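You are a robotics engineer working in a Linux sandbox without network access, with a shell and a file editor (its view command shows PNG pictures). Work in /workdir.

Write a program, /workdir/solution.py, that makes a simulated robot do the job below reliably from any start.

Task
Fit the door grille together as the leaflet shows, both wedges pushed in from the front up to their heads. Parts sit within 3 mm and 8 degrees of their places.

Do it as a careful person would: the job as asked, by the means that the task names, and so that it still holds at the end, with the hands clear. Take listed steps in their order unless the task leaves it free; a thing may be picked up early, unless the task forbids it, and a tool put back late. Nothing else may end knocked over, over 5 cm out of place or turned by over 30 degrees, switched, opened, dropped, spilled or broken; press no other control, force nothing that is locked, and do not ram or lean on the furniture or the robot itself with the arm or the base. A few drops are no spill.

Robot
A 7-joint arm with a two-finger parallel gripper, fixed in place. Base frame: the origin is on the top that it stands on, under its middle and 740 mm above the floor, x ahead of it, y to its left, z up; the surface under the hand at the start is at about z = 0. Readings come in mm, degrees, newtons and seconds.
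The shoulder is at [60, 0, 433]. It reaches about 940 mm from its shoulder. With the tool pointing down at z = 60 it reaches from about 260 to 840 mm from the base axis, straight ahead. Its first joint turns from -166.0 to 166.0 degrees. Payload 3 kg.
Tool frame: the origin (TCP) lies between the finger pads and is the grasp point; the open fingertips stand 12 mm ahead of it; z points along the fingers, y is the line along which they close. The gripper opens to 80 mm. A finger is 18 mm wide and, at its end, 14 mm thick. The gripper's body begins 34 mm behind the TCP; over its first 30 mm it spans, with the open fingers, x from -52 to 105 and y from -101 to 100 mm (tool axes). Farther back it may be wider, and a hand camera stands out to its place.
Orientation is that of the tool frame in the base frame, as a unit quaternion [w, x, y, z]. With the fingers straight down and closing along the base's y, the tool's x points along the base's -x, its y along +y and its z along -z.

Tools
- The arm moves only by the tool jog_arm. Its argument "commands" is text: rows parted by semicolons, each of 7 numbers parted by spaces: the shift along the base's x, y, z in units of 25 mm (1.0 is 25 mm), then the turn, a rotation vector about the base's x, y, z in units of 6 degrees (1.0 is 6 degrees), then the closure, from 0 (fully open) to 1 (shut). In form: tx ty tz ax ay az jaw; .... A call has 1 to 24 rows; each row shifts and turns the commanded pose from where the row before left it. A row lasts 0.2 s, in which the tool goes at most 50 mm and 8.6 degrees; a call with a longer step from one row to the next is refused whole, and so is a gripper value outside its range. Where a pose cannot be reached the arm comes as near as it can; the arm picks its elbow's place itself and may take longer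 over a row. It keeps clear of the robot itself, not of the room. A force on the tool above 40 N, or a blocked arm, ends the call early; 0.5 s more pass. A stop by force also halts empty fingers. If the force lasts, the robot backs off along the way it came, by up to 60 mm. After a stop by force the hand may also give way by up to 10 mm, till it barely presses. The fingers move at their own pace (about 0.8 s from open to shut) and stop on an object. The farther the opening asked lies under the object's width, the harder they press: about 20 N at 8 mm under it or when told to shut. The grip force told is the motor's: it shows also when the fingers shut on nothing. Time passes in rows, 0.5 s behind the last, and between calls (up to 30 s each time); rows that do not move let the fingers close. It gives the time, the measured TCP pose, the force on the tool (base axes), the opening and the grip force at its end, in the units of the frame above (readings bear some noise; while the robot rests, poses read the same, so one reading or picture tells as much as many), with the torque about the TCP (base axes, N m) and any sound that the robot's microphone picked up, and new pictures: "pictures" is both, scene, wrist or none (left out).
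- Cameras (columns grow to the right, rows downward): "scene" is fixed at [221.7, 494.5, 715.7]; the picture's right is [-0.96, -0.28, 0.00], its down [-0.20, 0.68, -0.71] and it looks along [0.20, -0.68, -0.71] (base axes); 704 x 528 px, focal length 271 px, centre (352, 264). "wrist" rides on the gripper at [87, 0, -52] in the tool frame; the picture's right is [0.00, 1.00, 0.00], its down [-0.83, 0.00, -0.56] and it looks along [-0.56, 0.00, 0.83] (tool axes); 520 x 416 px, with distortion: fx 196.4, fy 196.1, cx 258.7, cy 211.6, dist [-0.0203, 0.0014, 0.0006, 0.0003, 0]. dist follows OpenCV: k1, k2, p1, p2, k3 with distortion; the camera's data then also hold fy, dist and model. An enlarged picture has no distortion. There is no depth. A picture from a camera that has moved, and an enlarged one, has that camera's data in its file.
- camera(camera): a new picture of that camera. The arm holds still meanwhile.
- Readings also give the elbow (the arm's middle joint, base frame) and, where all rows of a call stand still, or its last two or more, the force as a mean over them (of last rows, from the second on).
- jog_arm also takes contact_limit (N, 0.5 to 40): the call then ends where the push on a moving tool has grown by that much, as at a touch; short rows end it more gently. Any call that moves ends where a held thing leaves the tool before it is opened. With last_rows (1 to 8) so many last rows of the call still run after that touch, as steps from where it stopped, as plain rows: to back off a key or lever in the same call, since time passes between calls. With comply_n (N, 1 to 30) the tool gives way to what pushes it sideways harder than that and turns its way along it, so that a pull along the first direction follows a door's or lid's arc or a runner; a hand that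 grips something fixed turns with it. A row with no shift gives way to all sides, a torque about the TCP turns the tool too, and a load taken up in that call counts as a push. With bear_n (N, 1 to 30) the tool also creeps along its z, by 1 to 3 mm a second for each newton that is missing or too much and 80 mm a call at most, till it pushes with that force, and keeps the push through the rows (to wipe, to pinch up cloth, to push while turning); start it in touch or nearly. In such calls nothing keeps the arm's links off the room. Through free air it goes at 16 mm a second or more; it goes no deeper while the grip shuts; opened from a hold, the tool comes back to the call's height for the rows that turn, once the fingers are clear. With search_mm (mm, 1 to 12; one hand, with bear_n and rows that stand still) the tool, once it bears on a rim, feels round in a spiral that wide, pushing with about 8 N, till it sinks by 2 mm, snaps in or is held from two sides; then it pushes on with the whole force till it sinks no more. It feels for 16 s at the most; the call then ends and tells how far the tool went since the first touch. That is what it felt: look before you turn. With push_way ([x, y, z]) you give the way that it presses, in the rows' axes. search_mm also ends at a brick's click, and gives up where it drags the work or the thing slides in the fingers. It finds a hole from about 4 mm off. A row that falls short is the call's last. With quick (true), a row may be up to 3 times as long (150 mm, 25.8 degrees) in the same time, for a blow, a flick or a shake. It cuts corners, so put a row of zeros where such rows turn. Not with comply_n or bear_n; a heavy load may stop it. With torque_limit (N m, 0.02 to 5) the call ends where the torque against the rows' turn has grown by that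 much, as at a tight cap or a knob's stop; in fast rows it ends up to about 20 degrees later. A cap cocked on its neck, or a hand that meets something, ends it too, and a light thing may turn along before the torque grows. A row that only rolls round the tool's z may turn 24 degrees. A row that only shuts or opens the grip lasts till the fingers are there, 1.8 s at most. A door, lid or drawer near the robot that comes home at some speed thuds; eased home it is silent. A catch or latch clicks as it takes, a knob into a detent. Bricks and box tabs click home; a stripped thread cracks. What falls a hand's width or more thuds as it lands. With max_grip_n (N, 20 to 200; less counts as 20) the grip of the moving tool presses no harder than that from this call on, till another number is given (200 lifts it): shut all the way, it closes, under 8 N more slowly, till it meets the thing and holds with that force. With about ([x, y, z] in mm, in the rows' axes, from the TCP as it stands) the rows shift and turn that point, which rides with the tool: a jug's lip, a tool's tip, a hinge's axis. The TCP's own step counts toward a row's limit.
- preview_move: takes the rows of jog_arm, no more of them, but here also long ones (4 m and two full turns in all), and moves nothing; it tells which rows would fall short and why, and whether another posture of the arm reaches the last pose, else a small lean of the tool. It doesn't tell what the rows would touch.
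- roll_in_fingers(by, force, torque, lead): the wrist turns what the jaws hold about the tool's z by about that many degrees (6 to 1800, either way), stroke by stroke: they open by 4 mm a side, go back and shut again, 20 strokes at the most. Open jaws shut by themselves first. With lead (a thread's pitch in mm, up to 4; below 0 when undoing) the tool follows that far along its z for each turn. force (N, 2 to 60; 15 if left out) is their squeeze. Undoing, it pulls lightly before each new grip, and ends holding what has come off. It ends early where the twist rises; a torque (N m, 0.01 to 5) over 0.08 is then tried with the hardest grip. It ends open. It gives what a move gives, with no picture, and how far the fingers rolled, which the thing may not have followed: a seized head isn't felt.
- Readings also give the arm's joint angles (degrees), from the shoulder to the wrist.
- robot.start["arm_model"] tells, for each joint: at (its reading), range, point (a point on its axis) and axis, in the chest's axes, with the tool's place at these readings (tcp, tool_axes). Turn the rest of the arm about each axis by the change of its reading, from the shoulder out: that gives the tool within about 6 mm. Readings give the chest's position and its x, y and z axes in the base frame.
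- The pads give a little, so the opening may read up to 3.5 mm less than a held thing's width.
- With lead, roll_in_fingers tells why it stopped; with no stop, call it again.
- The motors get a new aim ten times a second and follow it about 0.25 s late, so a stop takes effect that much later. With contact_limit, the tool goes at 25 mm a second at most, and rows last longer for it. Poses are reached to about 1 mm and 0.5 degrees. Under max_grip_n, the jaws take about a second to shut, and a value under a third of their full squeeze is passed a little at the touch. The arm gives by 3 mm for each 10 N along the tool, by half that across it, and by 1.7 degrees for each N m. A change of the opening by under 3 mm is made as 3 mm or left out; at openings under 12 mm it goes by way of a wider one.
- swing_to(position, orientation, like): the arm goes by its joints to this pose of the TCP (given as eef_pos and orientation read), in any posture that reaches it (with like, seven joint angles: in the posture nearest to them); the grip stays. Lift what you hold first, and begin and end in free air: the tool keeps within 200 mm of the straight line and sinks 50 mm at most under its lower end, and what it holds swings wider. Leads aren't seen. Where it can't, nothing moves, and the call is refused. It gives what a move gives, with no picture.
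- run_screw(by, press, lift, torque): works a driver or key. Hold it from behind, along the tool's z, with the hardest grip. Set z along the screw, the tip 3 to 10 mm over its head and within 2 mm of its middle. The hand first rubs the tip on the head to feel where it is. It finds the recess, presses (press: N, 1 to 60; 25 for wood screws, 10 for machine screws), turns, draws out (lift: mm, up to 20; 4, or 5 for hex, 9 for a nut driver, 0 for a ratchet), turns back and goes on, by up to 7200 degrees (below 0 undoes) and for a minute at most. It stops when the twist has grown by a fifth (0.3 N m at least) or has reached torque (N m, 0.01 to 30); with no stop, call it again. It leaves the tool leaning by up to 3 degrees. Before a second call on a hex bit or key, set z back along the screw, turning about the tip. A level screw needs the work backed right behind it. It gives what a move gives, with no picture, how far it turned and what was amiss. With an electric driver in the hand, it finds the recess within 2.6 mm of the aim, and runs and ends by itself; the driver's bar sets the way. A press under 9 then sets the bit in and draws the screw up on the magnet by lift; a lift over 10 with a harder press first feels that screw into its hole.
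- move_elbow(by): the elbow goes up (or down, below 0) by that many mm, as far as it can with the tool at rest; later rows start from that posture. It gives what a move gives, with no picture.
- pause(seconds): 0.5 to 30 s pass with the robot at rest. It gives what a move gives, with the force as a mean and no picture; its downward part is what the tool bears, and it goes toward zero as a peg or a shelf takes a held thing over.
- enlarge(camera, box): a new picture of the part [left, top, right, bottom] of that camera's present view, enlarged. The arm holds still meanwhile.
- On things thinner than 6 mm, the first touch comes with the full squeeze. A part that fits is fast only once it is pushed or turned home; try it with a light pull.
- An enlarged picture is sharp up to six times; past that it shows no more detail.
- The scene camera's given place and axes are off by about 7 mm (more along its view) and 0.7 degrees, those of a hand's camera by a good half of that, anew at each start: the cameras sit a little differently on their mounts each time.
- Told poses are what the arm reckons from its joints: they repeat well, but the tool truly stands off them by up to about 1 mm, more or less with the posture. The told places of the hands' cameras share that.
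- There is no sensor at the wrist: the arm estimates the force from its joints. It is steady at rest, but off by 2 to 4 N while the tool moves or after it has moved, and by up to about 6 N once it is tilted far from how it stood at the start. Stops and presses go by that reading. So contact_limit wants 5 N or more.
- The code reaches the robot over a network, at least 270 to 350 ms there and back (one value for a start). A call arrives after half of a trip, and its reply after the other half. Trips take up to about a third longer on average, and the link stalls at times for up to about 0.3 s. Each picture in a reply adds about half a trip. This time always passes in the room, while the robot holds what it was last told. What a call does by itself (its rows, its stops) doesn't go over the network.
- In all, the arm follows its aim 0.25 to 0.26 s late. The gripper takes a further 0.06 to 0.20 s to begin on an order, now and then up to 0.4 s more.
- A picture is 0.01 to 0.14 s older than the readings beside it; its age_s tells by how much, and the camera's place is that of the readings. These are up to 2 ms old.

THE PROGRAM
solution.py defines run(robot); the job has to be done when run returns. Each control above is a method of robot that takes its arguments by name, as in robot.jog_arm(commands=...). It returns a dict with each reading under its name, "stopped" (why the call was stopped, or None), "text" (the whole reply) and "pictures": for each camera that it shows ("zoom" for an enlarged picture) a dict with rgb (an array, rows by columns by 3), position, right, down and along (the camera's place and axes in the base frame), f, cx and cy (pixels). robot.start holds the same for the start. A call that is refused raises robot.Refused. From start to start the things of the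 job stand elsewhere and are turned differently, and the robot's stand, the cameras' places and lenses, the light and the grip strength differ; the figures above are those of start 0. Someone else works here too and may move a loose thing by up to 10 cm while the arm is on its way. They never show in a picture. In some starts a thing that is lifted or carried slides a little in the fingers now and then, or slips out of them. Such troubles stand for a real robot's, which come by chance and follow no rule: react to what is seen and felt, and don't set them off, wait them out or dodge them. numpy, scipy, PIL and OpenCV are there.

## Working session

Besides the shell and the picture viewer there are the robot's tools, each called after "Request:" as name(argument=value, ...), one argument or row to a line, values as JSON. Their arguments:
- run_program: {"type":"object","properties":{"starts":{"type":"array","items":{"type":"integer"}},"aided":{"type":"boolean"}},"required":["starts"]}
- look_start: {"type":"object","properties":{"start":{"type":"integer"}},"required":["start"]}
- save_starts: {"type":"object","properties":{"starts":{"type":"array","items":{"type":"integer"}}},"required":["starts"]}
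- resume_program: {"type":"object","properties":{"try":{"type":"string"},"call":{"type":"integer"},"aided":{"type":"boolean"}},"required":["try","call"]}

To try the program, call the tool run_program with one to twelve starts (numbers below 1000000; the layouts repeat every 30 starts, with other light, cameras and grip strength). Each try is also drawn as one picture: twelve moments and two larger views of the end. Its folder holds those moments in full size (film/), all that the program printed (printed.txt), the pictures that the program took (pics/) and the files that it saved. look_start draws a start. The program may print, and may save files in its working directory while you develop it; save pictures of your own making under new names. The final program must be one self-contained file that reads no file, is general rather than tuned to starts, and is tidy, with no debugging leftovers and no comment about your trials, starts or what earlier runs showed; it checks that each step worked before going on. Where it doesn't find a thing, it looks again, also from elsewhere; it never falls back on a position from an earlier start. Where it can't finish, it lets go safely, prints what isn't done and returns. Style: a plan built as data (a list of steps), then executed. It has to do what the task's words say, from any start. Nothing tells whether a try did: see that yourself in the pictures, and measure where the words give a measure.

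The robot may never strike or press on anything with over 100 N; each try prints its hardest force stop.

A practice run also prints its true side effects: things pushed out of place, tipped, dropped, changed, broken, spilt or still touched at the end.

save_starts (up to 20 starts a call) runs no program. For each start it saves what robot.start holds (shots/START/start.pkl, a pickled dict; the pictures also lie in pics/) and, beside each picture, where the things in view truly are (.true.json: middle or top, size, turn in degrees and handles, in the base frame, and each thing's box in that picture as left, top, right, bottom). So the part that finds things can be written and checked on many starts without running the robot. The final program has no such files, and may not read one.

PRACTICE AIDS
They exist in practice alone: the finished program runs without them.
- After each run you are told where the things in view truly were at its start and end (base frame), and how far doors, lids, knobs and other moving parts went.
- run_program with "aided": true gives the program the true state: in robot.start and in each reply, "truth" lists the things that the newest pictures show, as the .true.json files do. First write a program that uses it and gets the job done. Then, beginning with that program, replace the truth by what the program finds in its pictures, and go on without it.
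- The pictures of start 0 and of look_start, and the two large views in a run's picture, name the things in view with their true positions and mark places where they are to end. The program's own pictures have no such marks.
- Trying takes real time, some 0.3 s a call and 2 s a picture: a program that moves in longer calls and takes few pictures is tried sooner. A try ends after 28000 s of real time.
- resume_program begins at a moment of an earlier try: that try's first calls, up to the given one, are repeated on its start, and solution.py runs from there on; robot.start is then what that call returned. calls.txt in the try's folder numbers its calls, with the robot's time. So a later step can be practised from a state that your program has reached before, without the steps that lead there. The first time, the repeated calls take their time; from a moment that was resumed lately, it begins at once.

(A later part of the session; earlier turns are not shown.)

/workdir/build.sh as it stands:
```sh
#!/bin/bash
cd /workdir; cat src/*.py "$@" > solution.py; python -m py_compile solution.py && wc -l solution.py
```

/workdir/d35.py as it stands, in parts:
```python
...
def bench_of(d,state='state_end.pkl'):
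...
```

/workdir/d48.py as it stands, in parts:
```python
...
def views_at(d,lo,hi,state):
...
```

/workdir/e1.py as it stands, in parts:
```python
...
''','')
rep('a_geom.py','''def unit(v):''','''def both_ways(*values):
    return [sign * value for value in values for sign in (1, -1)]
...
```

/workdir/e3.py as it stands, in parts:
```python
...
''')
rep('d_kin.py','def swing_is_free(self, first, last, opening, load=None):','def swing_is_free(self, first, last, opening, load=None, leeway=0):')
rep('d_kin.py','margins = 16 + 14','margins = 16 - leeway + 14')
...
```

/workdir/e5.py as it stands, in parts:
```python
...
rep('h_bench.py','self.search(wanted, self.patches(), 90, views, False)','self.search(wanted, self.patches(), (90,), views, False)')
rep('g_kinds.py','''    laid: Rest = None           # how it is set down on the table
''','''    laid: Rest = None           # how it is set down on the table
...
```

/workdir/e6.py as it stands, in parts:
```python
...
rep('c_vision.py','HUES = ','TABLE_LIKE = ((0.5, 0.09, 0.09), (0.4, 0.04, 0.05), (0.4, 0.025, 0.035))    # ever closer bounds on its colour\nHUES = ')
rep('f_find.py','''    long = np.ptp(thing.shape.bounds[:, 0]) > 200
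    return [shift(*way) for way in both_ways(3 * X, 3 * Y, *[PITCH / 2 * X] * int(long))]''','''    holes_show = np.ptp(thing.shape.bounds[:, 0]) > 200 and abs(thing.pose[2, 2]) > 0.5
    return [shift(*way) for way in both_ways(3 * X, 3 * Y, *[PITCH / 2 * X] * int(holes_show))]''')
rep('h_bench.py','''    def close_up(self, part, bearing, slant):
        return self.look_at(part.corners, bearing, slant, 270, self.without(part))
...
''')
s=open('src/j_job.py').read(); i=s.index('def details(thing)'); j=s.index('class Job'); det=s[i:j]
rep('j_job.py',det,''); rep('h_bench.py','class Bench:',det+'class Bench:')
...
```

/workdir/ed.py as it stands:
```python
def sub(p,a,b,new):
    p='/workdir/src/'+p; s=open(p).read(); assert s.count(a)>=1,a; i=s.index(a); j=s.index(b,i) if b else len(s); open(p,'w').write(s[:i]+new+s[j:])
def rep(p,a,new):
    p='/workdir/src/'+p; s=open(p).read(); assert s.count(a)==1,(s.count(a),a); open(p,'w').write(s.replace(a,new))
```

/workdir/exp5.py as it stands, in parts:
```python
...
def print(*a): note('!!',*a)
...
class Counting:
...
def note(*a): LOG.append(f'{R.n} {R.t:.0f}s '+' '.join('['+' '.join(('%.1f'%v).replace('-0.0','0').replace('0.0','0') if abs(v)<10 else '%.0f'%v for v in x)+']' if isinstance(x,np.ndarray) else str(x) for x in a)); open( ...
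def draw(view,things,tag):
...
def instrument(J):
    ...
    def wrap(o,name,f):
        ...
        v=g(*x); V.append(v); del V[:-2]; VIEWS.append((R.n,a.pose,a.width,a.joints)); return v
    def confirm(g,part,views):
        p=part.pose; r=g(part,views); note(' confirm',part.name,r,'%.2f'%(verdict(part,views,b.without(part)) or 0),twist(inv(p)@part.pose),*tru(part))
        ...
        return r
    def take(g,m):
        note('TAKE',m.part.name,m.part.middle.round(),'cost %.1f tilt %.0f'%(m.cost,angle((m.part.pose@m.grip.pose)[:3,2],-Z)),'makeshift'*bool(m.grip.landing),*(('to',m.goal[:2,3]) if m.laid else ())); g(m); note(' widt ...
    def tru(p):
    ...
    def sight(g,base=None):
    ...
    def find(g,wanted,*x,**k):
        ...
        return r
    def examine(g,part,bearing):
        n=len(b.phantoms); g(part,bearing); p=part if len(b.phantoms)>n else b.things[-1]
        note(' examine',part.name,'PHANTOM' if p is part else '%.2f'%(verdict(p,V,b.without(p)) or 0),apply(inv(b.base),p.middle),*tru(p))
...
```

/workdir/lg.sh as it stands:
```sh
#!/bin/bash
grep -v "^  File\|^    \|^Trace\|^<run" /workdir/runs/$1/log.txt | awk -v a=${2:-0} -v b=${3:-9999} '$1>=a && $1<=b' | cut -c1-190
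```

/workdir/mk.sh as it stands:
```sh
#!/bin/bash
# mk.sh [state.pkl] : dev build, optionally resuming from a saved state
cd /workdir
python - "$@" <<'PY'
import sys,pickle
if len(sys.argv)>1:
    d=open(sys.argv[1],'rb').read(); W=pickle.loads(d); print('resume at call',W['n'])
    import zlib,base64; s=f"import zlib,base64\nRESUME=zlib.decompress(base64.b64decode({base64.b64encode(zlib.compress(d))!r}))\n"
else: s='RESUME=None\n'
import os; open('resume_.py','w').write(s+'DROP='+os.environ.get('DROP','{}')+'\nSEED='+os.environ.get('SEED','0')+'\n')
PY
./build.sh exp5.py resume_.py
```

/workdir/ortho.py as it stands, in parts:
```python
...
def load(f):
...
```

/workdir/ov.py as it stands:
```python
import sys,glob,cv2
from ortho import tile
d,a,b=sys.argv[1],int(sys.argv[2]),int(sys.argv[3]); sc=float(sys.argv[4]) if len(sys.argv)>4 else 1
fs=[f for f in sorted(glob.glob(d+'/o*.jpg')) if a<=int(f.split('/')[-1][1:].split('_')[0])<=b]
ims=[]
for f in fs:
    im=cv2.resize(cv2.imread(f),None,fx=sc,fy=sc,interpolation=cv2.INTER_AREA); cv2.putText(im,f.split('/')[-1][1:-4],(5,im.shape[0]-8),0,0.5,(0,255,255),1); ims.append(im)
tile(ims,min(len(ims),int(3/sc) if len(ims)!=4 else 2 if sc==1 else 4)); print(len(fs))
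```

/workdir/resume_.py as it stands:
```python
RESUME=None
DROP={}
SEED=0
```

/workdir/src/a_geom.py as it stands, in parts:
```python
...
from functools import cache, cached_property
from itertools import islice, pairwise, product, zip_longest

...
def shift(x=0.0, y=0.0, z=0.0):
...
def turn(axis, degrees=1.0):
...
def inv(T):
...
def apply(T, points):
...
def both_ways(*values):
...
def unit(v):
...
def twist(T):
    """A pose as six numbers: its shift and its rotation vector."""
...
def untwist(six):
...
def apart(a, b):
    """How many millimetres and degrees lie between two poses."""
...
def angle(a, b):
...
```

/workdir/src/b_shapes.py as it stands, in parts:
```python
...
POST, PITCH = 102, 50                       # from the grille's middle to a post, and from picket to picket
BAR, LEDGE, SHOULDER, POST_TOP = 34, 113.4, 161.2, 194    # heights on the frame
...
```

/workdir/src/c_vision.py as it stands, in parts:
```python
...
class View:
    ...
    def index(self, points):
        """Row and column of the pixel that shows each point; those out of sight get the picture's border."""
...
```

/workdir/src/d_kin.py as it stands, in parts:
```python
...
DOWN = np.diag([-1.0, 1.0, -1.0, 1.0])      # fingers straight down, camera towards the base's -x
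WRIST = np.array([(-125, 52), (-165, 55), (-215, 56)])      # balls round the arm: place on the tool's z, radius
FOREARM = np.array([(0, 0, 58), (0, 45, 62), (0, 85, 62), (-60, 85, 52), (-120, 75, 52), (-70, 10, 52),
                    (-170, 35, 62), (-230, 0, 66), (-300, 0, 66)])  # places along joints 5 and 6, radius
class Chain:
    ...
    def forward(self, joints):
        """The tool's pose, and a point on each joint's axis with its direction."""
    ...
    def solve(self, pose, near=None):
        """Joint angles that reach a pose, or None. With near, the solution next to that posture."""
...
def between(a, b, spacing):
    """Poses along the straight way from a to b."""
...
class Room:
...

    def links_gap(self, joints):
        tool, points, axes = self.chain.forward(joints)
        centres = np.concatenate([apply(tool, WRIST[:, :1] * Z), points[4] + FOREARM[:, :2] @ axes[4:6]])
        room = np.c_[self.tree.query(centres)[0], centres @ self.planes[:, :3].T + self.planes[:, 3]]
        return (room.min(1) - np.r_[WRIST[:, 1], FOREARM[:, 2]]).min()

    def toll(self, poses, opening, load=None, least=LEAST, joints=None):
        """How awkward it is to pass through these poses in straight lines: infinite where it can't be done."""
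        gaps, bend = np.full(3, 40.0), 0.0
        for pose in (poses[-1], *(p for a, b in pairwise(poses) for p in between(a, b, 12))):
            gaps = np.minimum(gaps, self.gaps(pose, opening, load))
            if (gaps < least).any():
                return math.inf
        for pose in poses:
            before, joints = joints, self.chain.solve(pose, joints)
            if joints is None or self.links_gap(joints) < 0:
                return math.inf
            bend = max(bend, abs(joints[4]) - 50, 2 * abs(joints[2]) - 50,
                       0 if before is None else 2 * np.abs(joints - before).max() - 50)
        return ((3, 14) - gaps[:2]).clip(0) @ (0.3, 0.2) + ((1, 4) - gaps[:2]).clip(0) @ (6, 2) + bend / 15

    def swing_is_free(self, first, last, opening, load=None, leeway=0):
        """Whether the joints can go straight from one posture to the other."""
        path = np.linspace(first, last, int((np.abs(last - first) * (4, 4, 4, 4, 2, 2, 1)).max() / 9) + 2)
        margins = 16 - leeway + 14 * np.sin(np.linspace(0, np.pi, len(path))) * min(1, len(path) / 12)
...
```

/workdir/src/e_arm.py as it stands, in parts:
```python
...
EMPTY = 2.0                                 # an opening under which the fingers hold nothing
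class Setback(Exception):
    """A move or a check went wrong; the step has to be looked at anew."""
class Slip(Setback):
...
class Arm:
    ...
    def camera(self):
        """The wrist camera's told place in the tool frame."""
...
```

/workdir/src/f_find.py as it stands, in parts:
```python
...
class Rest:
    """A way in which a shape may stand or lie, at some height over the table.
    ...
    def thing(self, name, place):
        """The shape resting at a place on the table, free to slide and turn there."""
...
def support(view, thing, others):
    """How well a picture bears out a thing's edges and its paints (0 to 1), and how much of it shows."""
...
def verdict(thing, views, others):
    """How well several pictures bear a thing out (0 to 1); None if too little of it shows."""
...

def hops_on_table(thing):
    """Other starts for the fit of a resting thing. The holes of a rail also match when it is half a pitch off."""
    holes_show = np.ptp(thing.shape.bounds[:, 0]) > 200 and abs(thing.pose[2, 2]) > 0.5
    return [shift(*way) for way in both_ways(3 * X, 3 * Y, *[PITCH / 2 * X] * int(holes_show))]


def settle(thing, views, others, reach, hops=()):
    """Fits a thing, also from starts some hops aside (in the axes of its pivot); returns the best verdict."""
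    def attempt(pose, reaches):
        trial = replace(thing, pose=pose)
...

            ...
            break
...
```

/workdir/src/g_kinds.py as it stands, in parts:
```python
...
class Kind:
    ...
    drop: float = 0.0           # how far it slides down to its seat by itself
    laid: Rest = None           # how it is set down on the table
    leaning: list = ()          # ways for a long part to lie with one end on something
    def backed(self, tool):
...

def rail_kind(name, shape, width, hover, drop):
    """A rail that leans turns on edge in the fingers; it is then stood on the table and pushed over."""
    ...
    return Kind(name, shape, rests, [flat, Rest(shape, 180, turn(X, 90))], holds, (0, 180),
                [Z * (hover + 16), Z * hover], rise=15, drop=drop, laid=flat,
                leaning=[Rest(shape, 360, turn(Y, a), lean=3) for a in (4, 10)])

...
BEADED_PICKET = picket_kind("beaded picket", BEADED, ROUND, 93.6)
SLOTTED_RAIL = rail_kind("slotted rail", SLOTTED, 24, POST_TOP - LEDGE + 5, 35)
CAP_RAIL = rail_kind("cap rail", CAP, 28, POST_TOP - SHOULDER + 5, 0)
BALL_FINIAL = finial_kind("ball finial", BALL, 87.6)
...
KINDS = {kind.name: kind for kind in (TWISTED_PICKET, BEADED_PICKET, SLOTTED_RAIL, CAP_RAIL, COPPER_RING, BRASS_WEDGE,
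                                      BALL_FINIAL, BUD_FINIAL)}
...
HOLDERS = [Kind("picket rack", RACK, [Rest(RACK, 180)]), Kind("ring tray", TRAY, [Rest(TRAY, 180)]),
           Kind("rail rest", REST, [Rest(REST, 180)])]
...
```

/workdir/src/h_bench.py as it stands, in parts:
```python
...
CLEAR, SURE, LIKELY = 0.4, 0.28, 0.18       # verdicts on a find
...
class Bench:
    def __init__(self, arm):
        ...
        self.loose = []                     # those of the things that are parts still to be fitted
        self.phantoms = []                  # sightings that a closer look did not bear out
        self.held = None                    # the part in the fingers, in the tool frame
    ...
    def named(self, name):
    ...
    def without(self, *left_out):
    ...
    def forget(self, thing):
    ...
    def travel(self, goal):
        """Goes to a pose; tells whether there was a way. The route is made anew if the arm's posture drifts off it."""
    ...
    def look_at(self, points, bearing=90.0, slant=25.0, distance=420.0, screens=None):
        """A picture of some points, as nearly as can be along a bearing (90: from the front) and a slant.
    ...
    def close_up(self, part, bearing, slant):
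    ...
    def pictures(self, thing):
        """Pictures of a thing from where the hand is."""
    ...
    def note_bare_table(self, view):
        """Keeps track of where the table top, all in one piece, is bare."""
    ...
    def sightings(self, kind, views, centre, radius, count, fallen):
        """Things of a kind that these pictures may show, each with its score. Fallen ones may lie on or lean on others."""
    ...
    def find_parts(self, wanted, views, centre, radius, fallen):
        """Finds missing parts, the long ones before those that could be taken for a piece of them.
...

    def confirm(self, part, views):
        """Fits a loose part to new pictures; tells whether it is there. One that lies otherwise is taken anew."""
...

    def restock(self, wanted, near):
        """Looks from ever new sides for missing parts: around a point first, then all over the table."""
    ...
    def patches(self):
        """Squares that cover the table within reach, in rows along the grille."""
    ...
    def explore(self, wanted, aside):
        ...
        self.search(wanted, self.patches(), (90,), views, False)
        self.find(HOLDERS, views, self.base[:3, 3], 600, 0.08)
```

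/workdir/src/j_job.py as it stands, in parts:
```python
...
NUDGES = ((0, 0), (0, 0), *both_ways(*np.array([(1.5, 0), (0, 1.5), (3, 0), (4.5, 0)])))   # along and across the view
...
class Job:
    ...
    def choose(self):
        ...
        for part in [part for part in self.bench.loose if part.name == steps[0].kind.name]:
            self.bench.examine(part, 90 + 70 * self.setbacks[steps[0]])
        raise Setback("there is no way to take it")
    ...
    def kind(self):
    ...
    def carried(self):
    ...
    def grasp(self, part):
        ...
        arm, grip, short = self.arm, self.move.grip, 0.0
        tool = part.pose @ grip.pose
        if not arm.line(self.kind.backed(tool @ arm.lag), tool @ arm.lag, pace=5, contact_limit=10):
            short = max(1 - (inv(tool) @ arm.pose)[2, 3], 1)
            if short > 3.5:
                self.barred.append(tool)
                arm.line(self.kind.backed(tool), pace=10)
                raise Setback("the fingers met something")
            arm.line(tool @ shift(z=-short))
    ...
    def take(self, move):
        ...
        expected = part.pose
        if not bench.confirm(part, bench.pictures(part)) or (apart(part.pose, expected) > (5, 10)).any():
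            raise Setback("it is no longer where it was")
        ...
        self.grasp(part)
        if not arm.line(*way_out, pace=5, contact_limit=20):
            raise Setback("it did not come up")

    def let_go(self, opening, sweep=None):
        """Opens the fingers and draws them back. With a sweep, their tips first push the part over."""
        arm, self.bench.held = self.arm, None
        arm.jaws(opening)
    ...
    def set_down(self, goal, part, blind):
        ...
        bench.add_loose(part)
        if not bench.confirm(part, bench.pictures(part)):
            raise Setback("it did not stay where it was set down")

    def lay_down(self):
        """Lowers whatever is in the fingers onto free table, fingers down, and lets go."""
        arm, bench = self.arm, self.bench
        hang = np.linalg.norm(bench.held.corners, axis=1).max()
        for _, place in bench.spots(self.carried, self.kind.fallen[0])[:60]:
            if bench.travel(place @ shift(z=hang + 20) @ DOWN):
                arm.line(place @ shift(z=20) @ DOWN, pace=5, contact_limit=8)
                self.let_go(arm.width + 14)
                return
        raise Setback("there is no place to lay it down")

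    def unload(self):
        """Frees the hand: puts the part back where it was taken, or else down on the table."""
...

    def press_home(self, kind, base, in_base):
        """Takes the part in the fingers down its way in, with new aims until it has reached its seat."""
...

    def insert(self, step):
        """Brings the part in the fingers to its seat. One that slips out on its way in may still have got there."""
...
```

```bash
cd /workdir && export OMP_NUM_THREADS=1 OPENBLAS_NUM_THREADS=1 && cat > d50.py <<'E'
from d35 import *
rows=[]
for d in sorted(glob.glob('runs/028_start*'))+sorted(glob.glob('runs/026_start[578]')):
    J,fs,view=bench_of(d); ch=J.arm.chain; VW=pickle.load(open(d+'/views.pkl','rb'))
    C={int(l.split()[0]):l.split()[3] for l in open(d+'/calls.txt') if l[0].isdigit()}
    for (n0,p0,w0,j0),(n1,p1,w1,j1) in pairwise(VW):
        if any(C.get(k)=='swing_to' for k in range(n0,n1+1)) or apart(p0,p1)[0]<25: continue
        out=[]
        for stiff in ([0,0,4,0,1,0,0],[0]*7,[0,0,4,0,0,0,0]):
            ch.STIFF=np.array(stiff); j=j0; ch.low=ch.low*0-999; ch.high=ch.high*0+999; off=inv(p0)@ch.forward(j0)[0]
            for p in between(p0,p1,15): j=ch.solve(p@off,j) if j is not None else None
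            out.append(j-j1 if j is not None else np.full(7,99))
        rows.append((j0,j1,out,apart(p0,p1)))
E=np.array([r[2] for r in rows]); print(len(rows))
for k in range(3): print(np.percentile(np.abs(E[:,k]),[50,90,99],axis=0).round(1))
for r in sorted(rows,key=lambda r:-np.abs(r[2][1]).max())[:12]: print(r[0].round(),r[1].round(),r[2][1].round(),r[3].round())
E
python d50.py
```

```text
171
[[  1.6   0.1   1.5   0.1   0.5   0.1   0.3]
 [  4.3   0.1   4.4   0.2   1.7   0.3   1.3]
 [ 49.3  32.9  51.3   3.3  43.   18.9 177.1]]
[[  0.6   0.1   0.6   0.1   0.2   0.1   0.2]
 [ 14.2   0.5  16.3   0.3   5.7   1.    3.4]
 [ 90.5  99.9  95.4   5.2  60.3  32.8 156.7]]
[[  1.6   0.1   1.5   0.1   0.5   0.1   0.4]
 [  4.7   0.1   4.7   0.2   2.5   0.3   1.7]
 [ 50.2  32.9  52.2   7.5  53.8  25.  177.2]]
[ -5.  28.  -4.  83. -22.  67. -91.] [-7. 33. -1. 89. 11. 60. 76.] [ -29.    5.   37.    0.  -25.    0. -346.] [145. 180.]
[ 31. -12.   1. 151.  13.  44.  67.] [105.   8.   3. 141. -24.  90. -13.] [ -87. -102.   94.   -2.   61.   11.  291.] [351. 180.]
[104.   9.   4. 141. -24.  90. -13.] [  38.   99.  120.  151.  -71.  110. -118.] [ 109. -135. -134.    8.   60.  -57.  -48.] [269. 174.]
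[ 29.  43.  -5.  73. -21.  58. -99.] [26. 42.  1. 72.  9. 68. 68.] [99 99 99 99 99 99 99] [102. 180.]
[144. -30. -32. 160.   2.  75.  32.] [-15.  -5.  -2. 145. -13.  86. -11.] [ 85. -48. -82.  -4. -28.  23.  36.] [508.  87.]
[ -3. -22.  -2. 164.  28.  80.  24.] [144. -30. -32. 160.   2.  75.  32.] [-80.  -7.  81.  -3.  31.  13. -33.] [377. 132.]
[144. -30. -31. 160.   3.  75.  32.] [-10.  -5.  -7. 146. -13.  86. -11.] [ 80. -47. -77.  -4. -27.  22.  35.] [507.  87.]
[ 30. -12.   2. 151.  13.  44.  67.] [105.   8.   3. 141. -24.  89. -13.] [-37.   3.  36.  -1.  -4.   3.   5.] [351. 180.]
[ 31. -12.   1. 151.  13.  44.  67.] [104.   9.   4. 141. -24.  90. -13.] [-35.   3.  34.  -1.  -4.   3.   5.] [351. 180.]
[ 84. -17.   1. 159.  28.  80.  23.] [ 22.   6.  -2. 145. -22.  89. -12.] [ 28.   1. -28.   0.   2.  -1.  -2.] [404.  14.]
[  43.   52.    3.   58.   -3.   61. -179.] [ 70.  57.  -4.  60. -21. 120. -25.] [ 16.   4. -28.   1.  17.  -3. -11.] [285. 140.]
[ 26.  57.  -3.  45. -18.  87. -64.] [  43.   52.    3.   58.   -3.   60. -179.] [-14.   3.  26.  -0. -23.   2.   9.] [352. 135.]
```

```bash
cd /workdir && export OMP_NUM_THREADS=1 OPENBLAS_NUM_THREADS=1 && cat > e8.py <<'E'
from ed import *
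sub('d_kin.py','    def links_gap(self, joints):','    def swing_is_free','''    def links_gap(self, joints):
        """How far the wrist and the forearm stay from everything. A straight wrist may be rolled any way."""
        tool, points, axes = self.chain.forward(joints)
        centres = np.concatenate([apply(tool, WRIST[:, :1] * Z), points[4] + FOREARM[:, :2] @ axes[4:6]])
        room = np.c_[self.tree.query(centres)[0], centres @ self.planes[:, :3].T + self.planes[:, 3]]
        doubt = FOREARM[:, 1] / 2 * max(0, 1 - abs(joints[5]) / 25)
        return (room.min(1) - np.r_[WRIST[:, 1], FOREARM[:, 2] + doubt]).min()

    def toll(self, poses, opening, load=None, least=LEAST, joints=None):
        """How awkward it is to pass through these poses in straight lines: infinite where it can't be done."""
        gaps, bend = np.full(3, 40.0), 0.0
        for pose in (poses[-1], *(p for a, b in pairwise(poses) for p in between(a, b, 12))):
            gaps = np.minimum(gaps, self.gaps(pose, opening, load))
            if (gaps < least).any():
                return math.inf
        for pose in poses:
            before, joints = joints, self.chain.solve(pose, joints)
            if joints is None or (gap := self.links_gap(joints)) < 0:
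                return math.inf
            bend = max(bend, abs(joints[4]) - 50, 2 * abs(joints[2]) - 50, 60 - 4 * gap,
                       0 if before is None else 2 * np.abs(joints - before).max() - 50)
        return ((3, 14) - gaps[:2]).clip(0) @ (0.3, 0.2) + ((1, 4) - gaps[:2]).clip(0) @ (6, 2) + bend / 15

''')
E
python e8.py; ./lg.sh 028_start6 0 45; python ov.py runs/028_start6 39 50 0.66
```

```text
39 103s  examine slotted rail 0.35 [-14 -74 11] TRUE [-0.3 -3.3 -0.1] tilt 42/39
39 103s STEP left twisted picket cpu 55
39 103s TAKE slotted rail [484 119 11] cost 9.1 tilt 3 makeshift to [650 253]
44 137s  find ['slotte'] slotte [-26 -72 12] TRUE [-12 -1.6 -1.0] tilt 42/91
44 137s  confirm slotted rail False 0.17 [0 0 0 0 0 0] TRUE [-0.3 -3.3 -0.1] tilt 42/39
44 137s !! left twisted picket: it is no longer where it was
44 137s STEP left twisted picket cpu 72
44 137s TAKE slotted rail [496 118 12] cost 8.8 tilt 1 makeshift to [650 253]
6
```

View /workdir/pics/t.png

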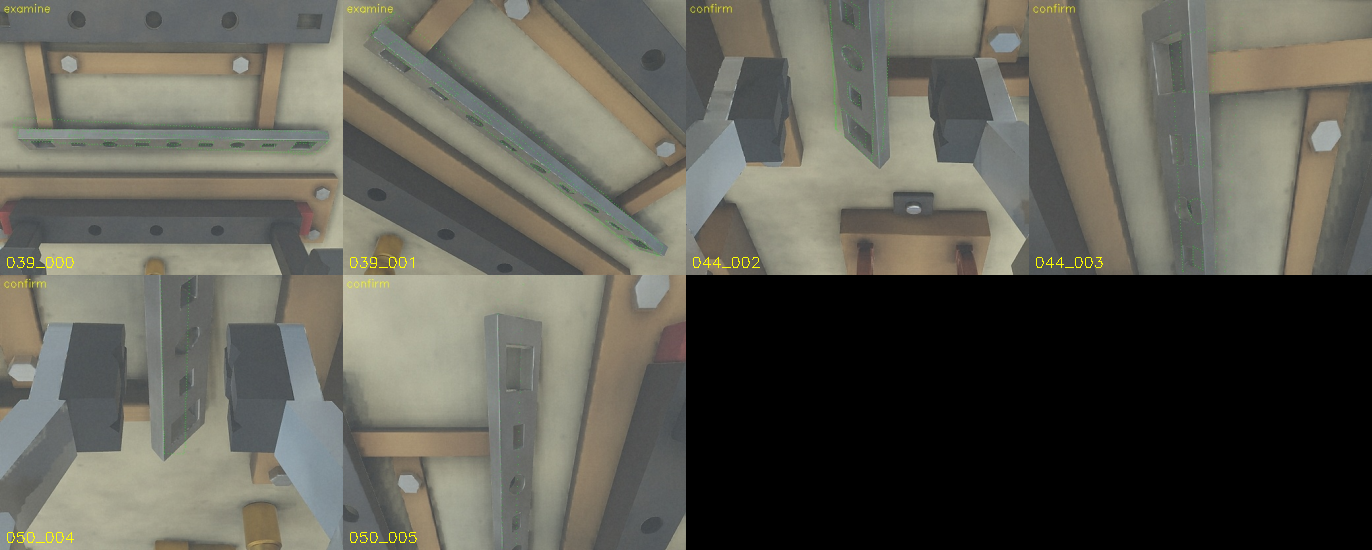

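```bash
cd /workdir && export OMP_NUM_THREADS=1 OPENBLAS_NUM_THREADS=1 && cat > d51.py <<'E'
from d48 import *
d='runs/028_start6'; J,vs=views_at(d,40,44,'state039.pkl'); b=J.bench; p=b.named('slotted rail')[0]; o=b.without(p)
print(p.slack,twist(p.pose),twist(p.pose@p.pivot))
W=pickle.load(open(d+'/state150.pkl','rb')); T=[t for t in W['things'] if t[0]=='slotted rail'][0]; q=replace(p,pose=T[1]); print(twist(q.pose),q.middle,p.middle)
def rep_(t,vs): return t.middle,twist(t.pose)[3:],round(angle(t.pose[:3,2],Z),1),round(verdict(t,vs,o) or 0,2),[np.round(support(v,t,o),2) for v in vs]
print('true',*rep_(q,vs)); t=replace(p); settle(t,vs,o,4,hops_on_table(t)); print('conf',*rep_(t,vs))
J2,ve=views_at(d,36,39,'state039.pkl'); print('true',*rep_(q,ve)); print('exam',*rep_(p,ve))
b.forget(p)
for V in (ve,vs):
  t0=time.time()
  for s,t in b.sightings(SLOTTED_RAIL,V,p.middle,35,1,True): print(round(s,2),*rep_(t,V))
  print(time.time()-t0)
E
python d51.py
```

```text
(5, 5, 1.02, 5, 5, 10) [484.33 121.86   8.03  40.     0.83  -4.16] [483.88 119.31   0.33   0.01   2.16  -3.55]
[484.18 118.46   7.48  41.06   0.14   0.17] [484.19 115.83  10.49] [484.29 119.29  11.1 ]
true [484.19 115.83  10.49] [41.06  0.14  0.17] 41.1 0.69 [array([0.84, 0.96, 0.29]), array([0.67, 0.96, 0.49])]
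conf [508.64 117.57  12.81] [43.81  2.22 -4.33] 43.9 0.32 [array([0.38, 0.91, 0.45]), array([0.28, 0.9 , 0.29])]
true [484.19 115.83  10.49] [41.06  0.14  0.17] 41.1 0.7 [array([0.79, 0.88, 1.  ]), array([0.83, 0.85, 1.  ])]
exam [484.29 119.29  11.1 ] [40.    0.83 -4.16] 40.0 0.36 [array([0.37, 0.89, 1.  ]), array([0.45, 0.89, 1.  ])]
0.7 [484.11 115.85  10.09] [42.04  0.19  0.1 ] 42.0 0.74 [array([0.83, 0.89, 1.  ]), array([0.87, 0.86, 1.  ])]
0.3 [460.29 123.42  12.  ] [   0.27 -127.11 -127.11] 90.0 0.33 [array([0.33, 0.9 , 0.98]), array([0.42, 0.88, 0.97])]
0.3 [485.94 123.51  12.  ] [   0.76 -126.98 -127.25] 89.9 0.33 [array([0.36, 0.92, 0.98]), array([0.37, 0.9 , 0.98])]
5.664623975753784
0.41 [458.62 115.06   7.36] [39.2  10.55 -3.99] 40.6 0.44 [array([0.26, 0.96, 0.1 ]), array([0.46, 0.95, 0.63])]
0.43 [532.97 116.12  11.42] [42.73  1.14 -0.86] 42.7 0.47 [array([0.56, 0.86, 0.63]), array([0.32, 0.96, 0.17])]
0.3 [469.27 118.89  10.04] [   4.59    2.24 -176.93] 3.3 0.31 [array([0.16, 0.82, 0.22]), array([0.35, 0.96, 0.57])]
3.33868145942688
```

```bash
cd /workdir && export OMP_NUM_THREADS=1 OPENBLAS_NUM_THREADS=1 && cat > e9.py <<'E'
from ed import *
sub('f_find.py','def hops_on_table(thing):','def settle(','''def hops_on_table(thing):
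    """Other starts for the fit of a resting thing. The holes of a rail also match when it is half a pitch off."""
    size = np.ptp(thing.shape.bounds, axis=0)
    holes_show = size[0] > 200 and abs(thing.pose[2, 2]) > 0.5
    return [*(shift(*way) for way in both_ways(3 * X, 3 * Y, *[PITCH / 2 * X] * int(holes_show))),
            *(turn(Z, yaw) for yaw in both_ways(math.degrees(10 / size.max())) if thing.slack[5])]


''')
sub('h_bench.py','    def confirm(self, part, views):','    def restock(','''    def confirm(self, part):
        """Fits a loose part to new pictures; tells whether it is there. If in doubt, it is examined."""
        trial = replace(part)
        score = settle(trial, self.pictures(part), self.without(part), 4, hops_on_table(part))
        if score < (LIKELY if part in self.examined else CLEAR):
            self.examine(part)
            return False
        part.pose = trial.pose
        return True

    def examine(self, part):
        """Measures a loose part anew from two sides, however it lies, or forgets it if it isn't there."""
        bearing = next(self.bearings)
        views = [self.close_up(part, bearing + aside, 35) for aside in (-45, 45)]
        self.forget(part)
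        found = self.find([KINDS[part.name]], views, part.middle, 35, LIKELY, True)
        self.examined += found
        self.phantoms += [] if found else [part]

    def search(self, wanted, patches, bearings, views, fallen):
        """Adds pictures of some patches of the table to the views, and finds missing parts on those patches."""
        for bearing, patch in product(bearings, patches):
            views.append(self.look_at(patch, bearing, 28))
            self.note_bare_table(views[-1])
        corners = np.concatenate(patches)
        centre, radius = corners.mean(0), np.linalg.norm(corners - corners.mean(0), axis=1).max()
        doubtful = self.find_parts(wanted, views, centre, radius, fallen)
        if not fallen:
            self.find(HOLDERS, views, centre, radius, 0.08)
        for part in doubtful:
            self.examine(part)

''')
rep('h_bench.py','''        self.find(HOLDERS, views, self.base[:3, 3], 600, 0.08)
''','')
rep('h_bench.py','''        self.phantoms = []                  # sightings''','''        self.examined = []                  # loose parts that have had a closer look
        self.bearings = cycle((90, 60, 120, 20, 160))   # from which those looks are taken
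        self.phantoms = []                  # sightings''')
rep('a_geom.py','import islice,','import cycle, islice,')
rep('j_job.py','self.bench.examine(part, 90 + 70 * self.setbacks[steps[0]])','self.bench.examine(part)')
rep('j_job.py','if not bench.confirm(part, bench.pictures(part)) or','if not bench.confirm(part) or')
rep('j_job.py','if not bench.confirm(part, bench.pictures(part)):','if not bench.confirm(part):')
rep('j_job.py','''        tool = part.pose @ grip.pose
        if not arm.line(self.kind.backed(tool @ arm.lag), tool @ arm.lag, pace=5, contact_limit=10):
''','''        tool = part.pose @ grip.pose
        aim = tool @ arm.lag
        if not (arm.line(self.kind.backed(aim), aim @ shift(z=-18), pace=5, contact_limit=10)
                and arm.line(aim, pace=2, contact_limit=10)):
''')
rep('j_job.py','''            if short > 3.5:
                self.barred.append(tool)
''','''            if short > 3.5:
                self.barred.append(tool)
                self.bench.examined.clear()
''')
rep('j_job.py','''        if not arm.line(*way_out, pace=5, contact_limit=20):
            raise Setback("it did not come up")
''','''        if not arm.line(*way_out, pace=5, contact_limit=20):
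            self.barred.append(tool)
            arm.line(tool, pace=2, contact_limit=10)
            self.let_go(move.grip.opening)
            raise Setback("it did not come up")
''')
sub('j_job.py','    def lay_down(self):','    def unload(','''    def lay_down(self):
        """Lowers whatever is in the fingers onto free table, or else where it is, and lets go."""
        arm, bench = self.arm, self.bench
        hang = np.linalg.norm(bench.held.corners, axis=1).max()
        spots = bench.spots(self.carried, self.kind.fallen[0])
        with suppress(Setback):
            any(bench.travel(place @ shift(z=hang + 20) @ DOWN) for _, place in spots[:24:3])
        arm.line(shift(z=15 - arm.aim[2, 3]) @ arm.aim, pace=3, contact_limit=8)
        self.let_go(arm.width + 14)

''')
sub('j_job.py','    def press_home(self','    def insert(','''    def feel_for_middle(self, base, in_base):
        """Touches the posts with a rail from the front and from behind, and corrects the frame's place by that."""
        arm, aim, seat, touches = self.arm, self.arm.aim, base.pose @ in_base, []
        for way in both_ways(6 * seat[:3, 1]):
            arm.line(shift(*way) @ aim, pace=1.5, contact_limit=10)
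            touches.append(twist(inv(seat) @ self.carried.pose))
        base.pose = seat @ untwist(np.mean(touches, 0) * (0, 1, 0, 0, 0, 1)) @ inv(in_base)

    def press_home(self, kind, base, in_base):
        """Takes the part in the fingers down its way in, with new aims until it has reached its seat."""
        arm, lag, out = self.arm, np.eye(4), unit(kind.entries[-1])

        def go(*offsets, pace=2.0, force=kind.push):
            tools = [base.pose @ in_base @ shift(*offset) @ inv(self.bench.held.pose) @ lag for offset in offsets]
            return arm.line(*tools, pace=pace, contact_limit=force)

        def clears_shoulders():
            self.feel_for_middle(base, in_base)
            go(Z * (kind.shoulders + 4), Z * (kind.shoulders - 5), pace=1.5)
            self.sight()
            return angle(self.carried.pose[:3, 2], Z) < 1.5

        for offset in kind.entries:
            if not go(offset, pace=5):
                raise Setback("it met something on its way in")
            self.sight(base)
            lag = arm.lag
            go(offset)
        for along, across in NUDGES:
            sideways = unit(np.cross(out, self.bench.held.pose[:3, :3].T @ arm.camera[:3, 2]))
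            aside = along * np.cross(sideways, out) + across * sideways
            if not kind.shoulders:
                go(kind.entries[-1] + aside, aside - 4 * out)
            elif go(kind.entries[-1] + aside, Z * (kind.shoulders + 4) + aside) and clears_shoulders():
                go(Z * kind.drop)
            if arm.width < EMPTY:
                raise Slip()
            if abs(twist(inv(base.pose @ in_base @ shift(z=kind.drop)) @ self.carried.pose)[:3] @ out) < ARRIVED:
                return
            if not go(kind.entries[-1], pace=5, force=20):
                return
            self.sight(base)
        raise Setback("it did not go into its seat")

''')
rep('g_kinds.py','''    laid: Rest = None ''','''    shoulders: float = 0.0      # how far over its seat it has to pass the shoulders of the posts
    laid: Rest = None ''')
rep('g_kinds.py','def rail_kind(name, shape, width, hover, drop):','def rail_kind(name, shape, width, hover, **how):')
rep('g_kinds.py','''rise=15, drop=drop, laid=flat,
                leaning=[Rest(shape, 360, turn(Y, a), lean=3) for a in (4, 10)])''','''rise=15, laid=flat,
                leaning=[Rest(shape, 360, turn(Y, a), lean=3) for a in (4, 10)], **how)''')
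rep('g_kinds.py','POST_TOP - LEDGE + 5, 35)','POST_TOP - LEDGE + 5, drop=35, shoulders=SHOULDER - LEDGE)')
rep('g_kinds.py','POST_TOP - SHOULDER + 5, 0)','POST_TOP - SHOULDER + 5)')
s=open('exp5.py').read()
a=s.index('    def confirm(g'); b=s.index('    def take(g')
s=s[:a]+'''    def confirm(g,part):
        p=part.pose; V.clear(); LAST[0]=None; ex=b.examine; b.examine=lambda q:None
        try: r=g(part)
        finally: b.examine=ex
        note(' confirm',part.name,r,'%.2f'%LAST[1],twist(inv(p)@LAST[0].pose),*tru(LAST[0]))
        for v in V: draw(v,[LAST[0]],'confirm')
        if not r: b.examine(part)
        return r
    def feel(g,base,in_base):
        p=base.pose; ln=a.line
        def line(*x,**k):
            r=ln(*x,**k); note('  touch',twist(inv(p@in_base)@J.carried.pose),'F',a.force); return r
        a.line=line
        try: g(base,in_base)
        finally: a.line=ln
        note(' feel',twist(inv(p)@base.pose))
    wrap(J,'feel_for_middle',feel)
'''+s[b:]
s=s.replace("def examine(g,part,bearing):","def examine(g,part):").replace("g(part,bearing); p=","g(part); p=")
open('exp5.py','w').write(s)
E
python e9.py && grep -n "setbacks" src/j_job.py && ls runs/028_start4/state*.pkl && ./mk.sh runs/028_start4/state194.pkl && python - <<'E'
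from d48 import *
d='runs/028_start6'; J,vs=views_at(d,40,44,'state039.pkl'); b=J.bench; p=b.named('slotted rail')[0]; o=b.without(p)
t=replace(p); print(settle(t,vs,o,4,hops_on_table(t)),t.middle,twist(t.pose))
J2,ve=views_at(d,36,39,'state039.pkl'); t=replace(p); print(settle(t,ve,o,1.5,hops_on_table(t)),t.middle,twist(t.pose))
E
```

```text
7:TRIES = 8                                   # setbacks that a step may have
24:        self.setbacks = Counter()           # how often each step has gone wrong
285:            self.setbacks[step] += TRIES // 2
299:        moves, setbacks = Counter(), self.setbacks
302:            if moves[step] >= MOVES or setbacks[step] >= TRIES:
309:                setbacks[step] += 1
runs/028_start4/state060.pkl
runs/028_start4/state079.pkl
runs/028_start4/state105.pkl
runs/028_start4/state128.pkl
runs/028_start4/state131.pkl
runs/028_start4/state142.pkl
runs/028_start4/state153.pkl
runs/028_start4/state164.pkl
runs/028_start4/state194.pkl
runs/028_start4/state_end.pkl
resume at call 194
2190 solution.py
0.4181392469302702 [483.87 116.82  13.14] [483.73 119.47  10.14  41.3    3.03  -2.14]
0.7390140843601883 [484.06 115.96  10.29] [484.04 118.64   7.32  42.1    0.24   0.02]
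```

```bash
cd /workdir && ./mk.sh
```

```text
2189 solution.py
```

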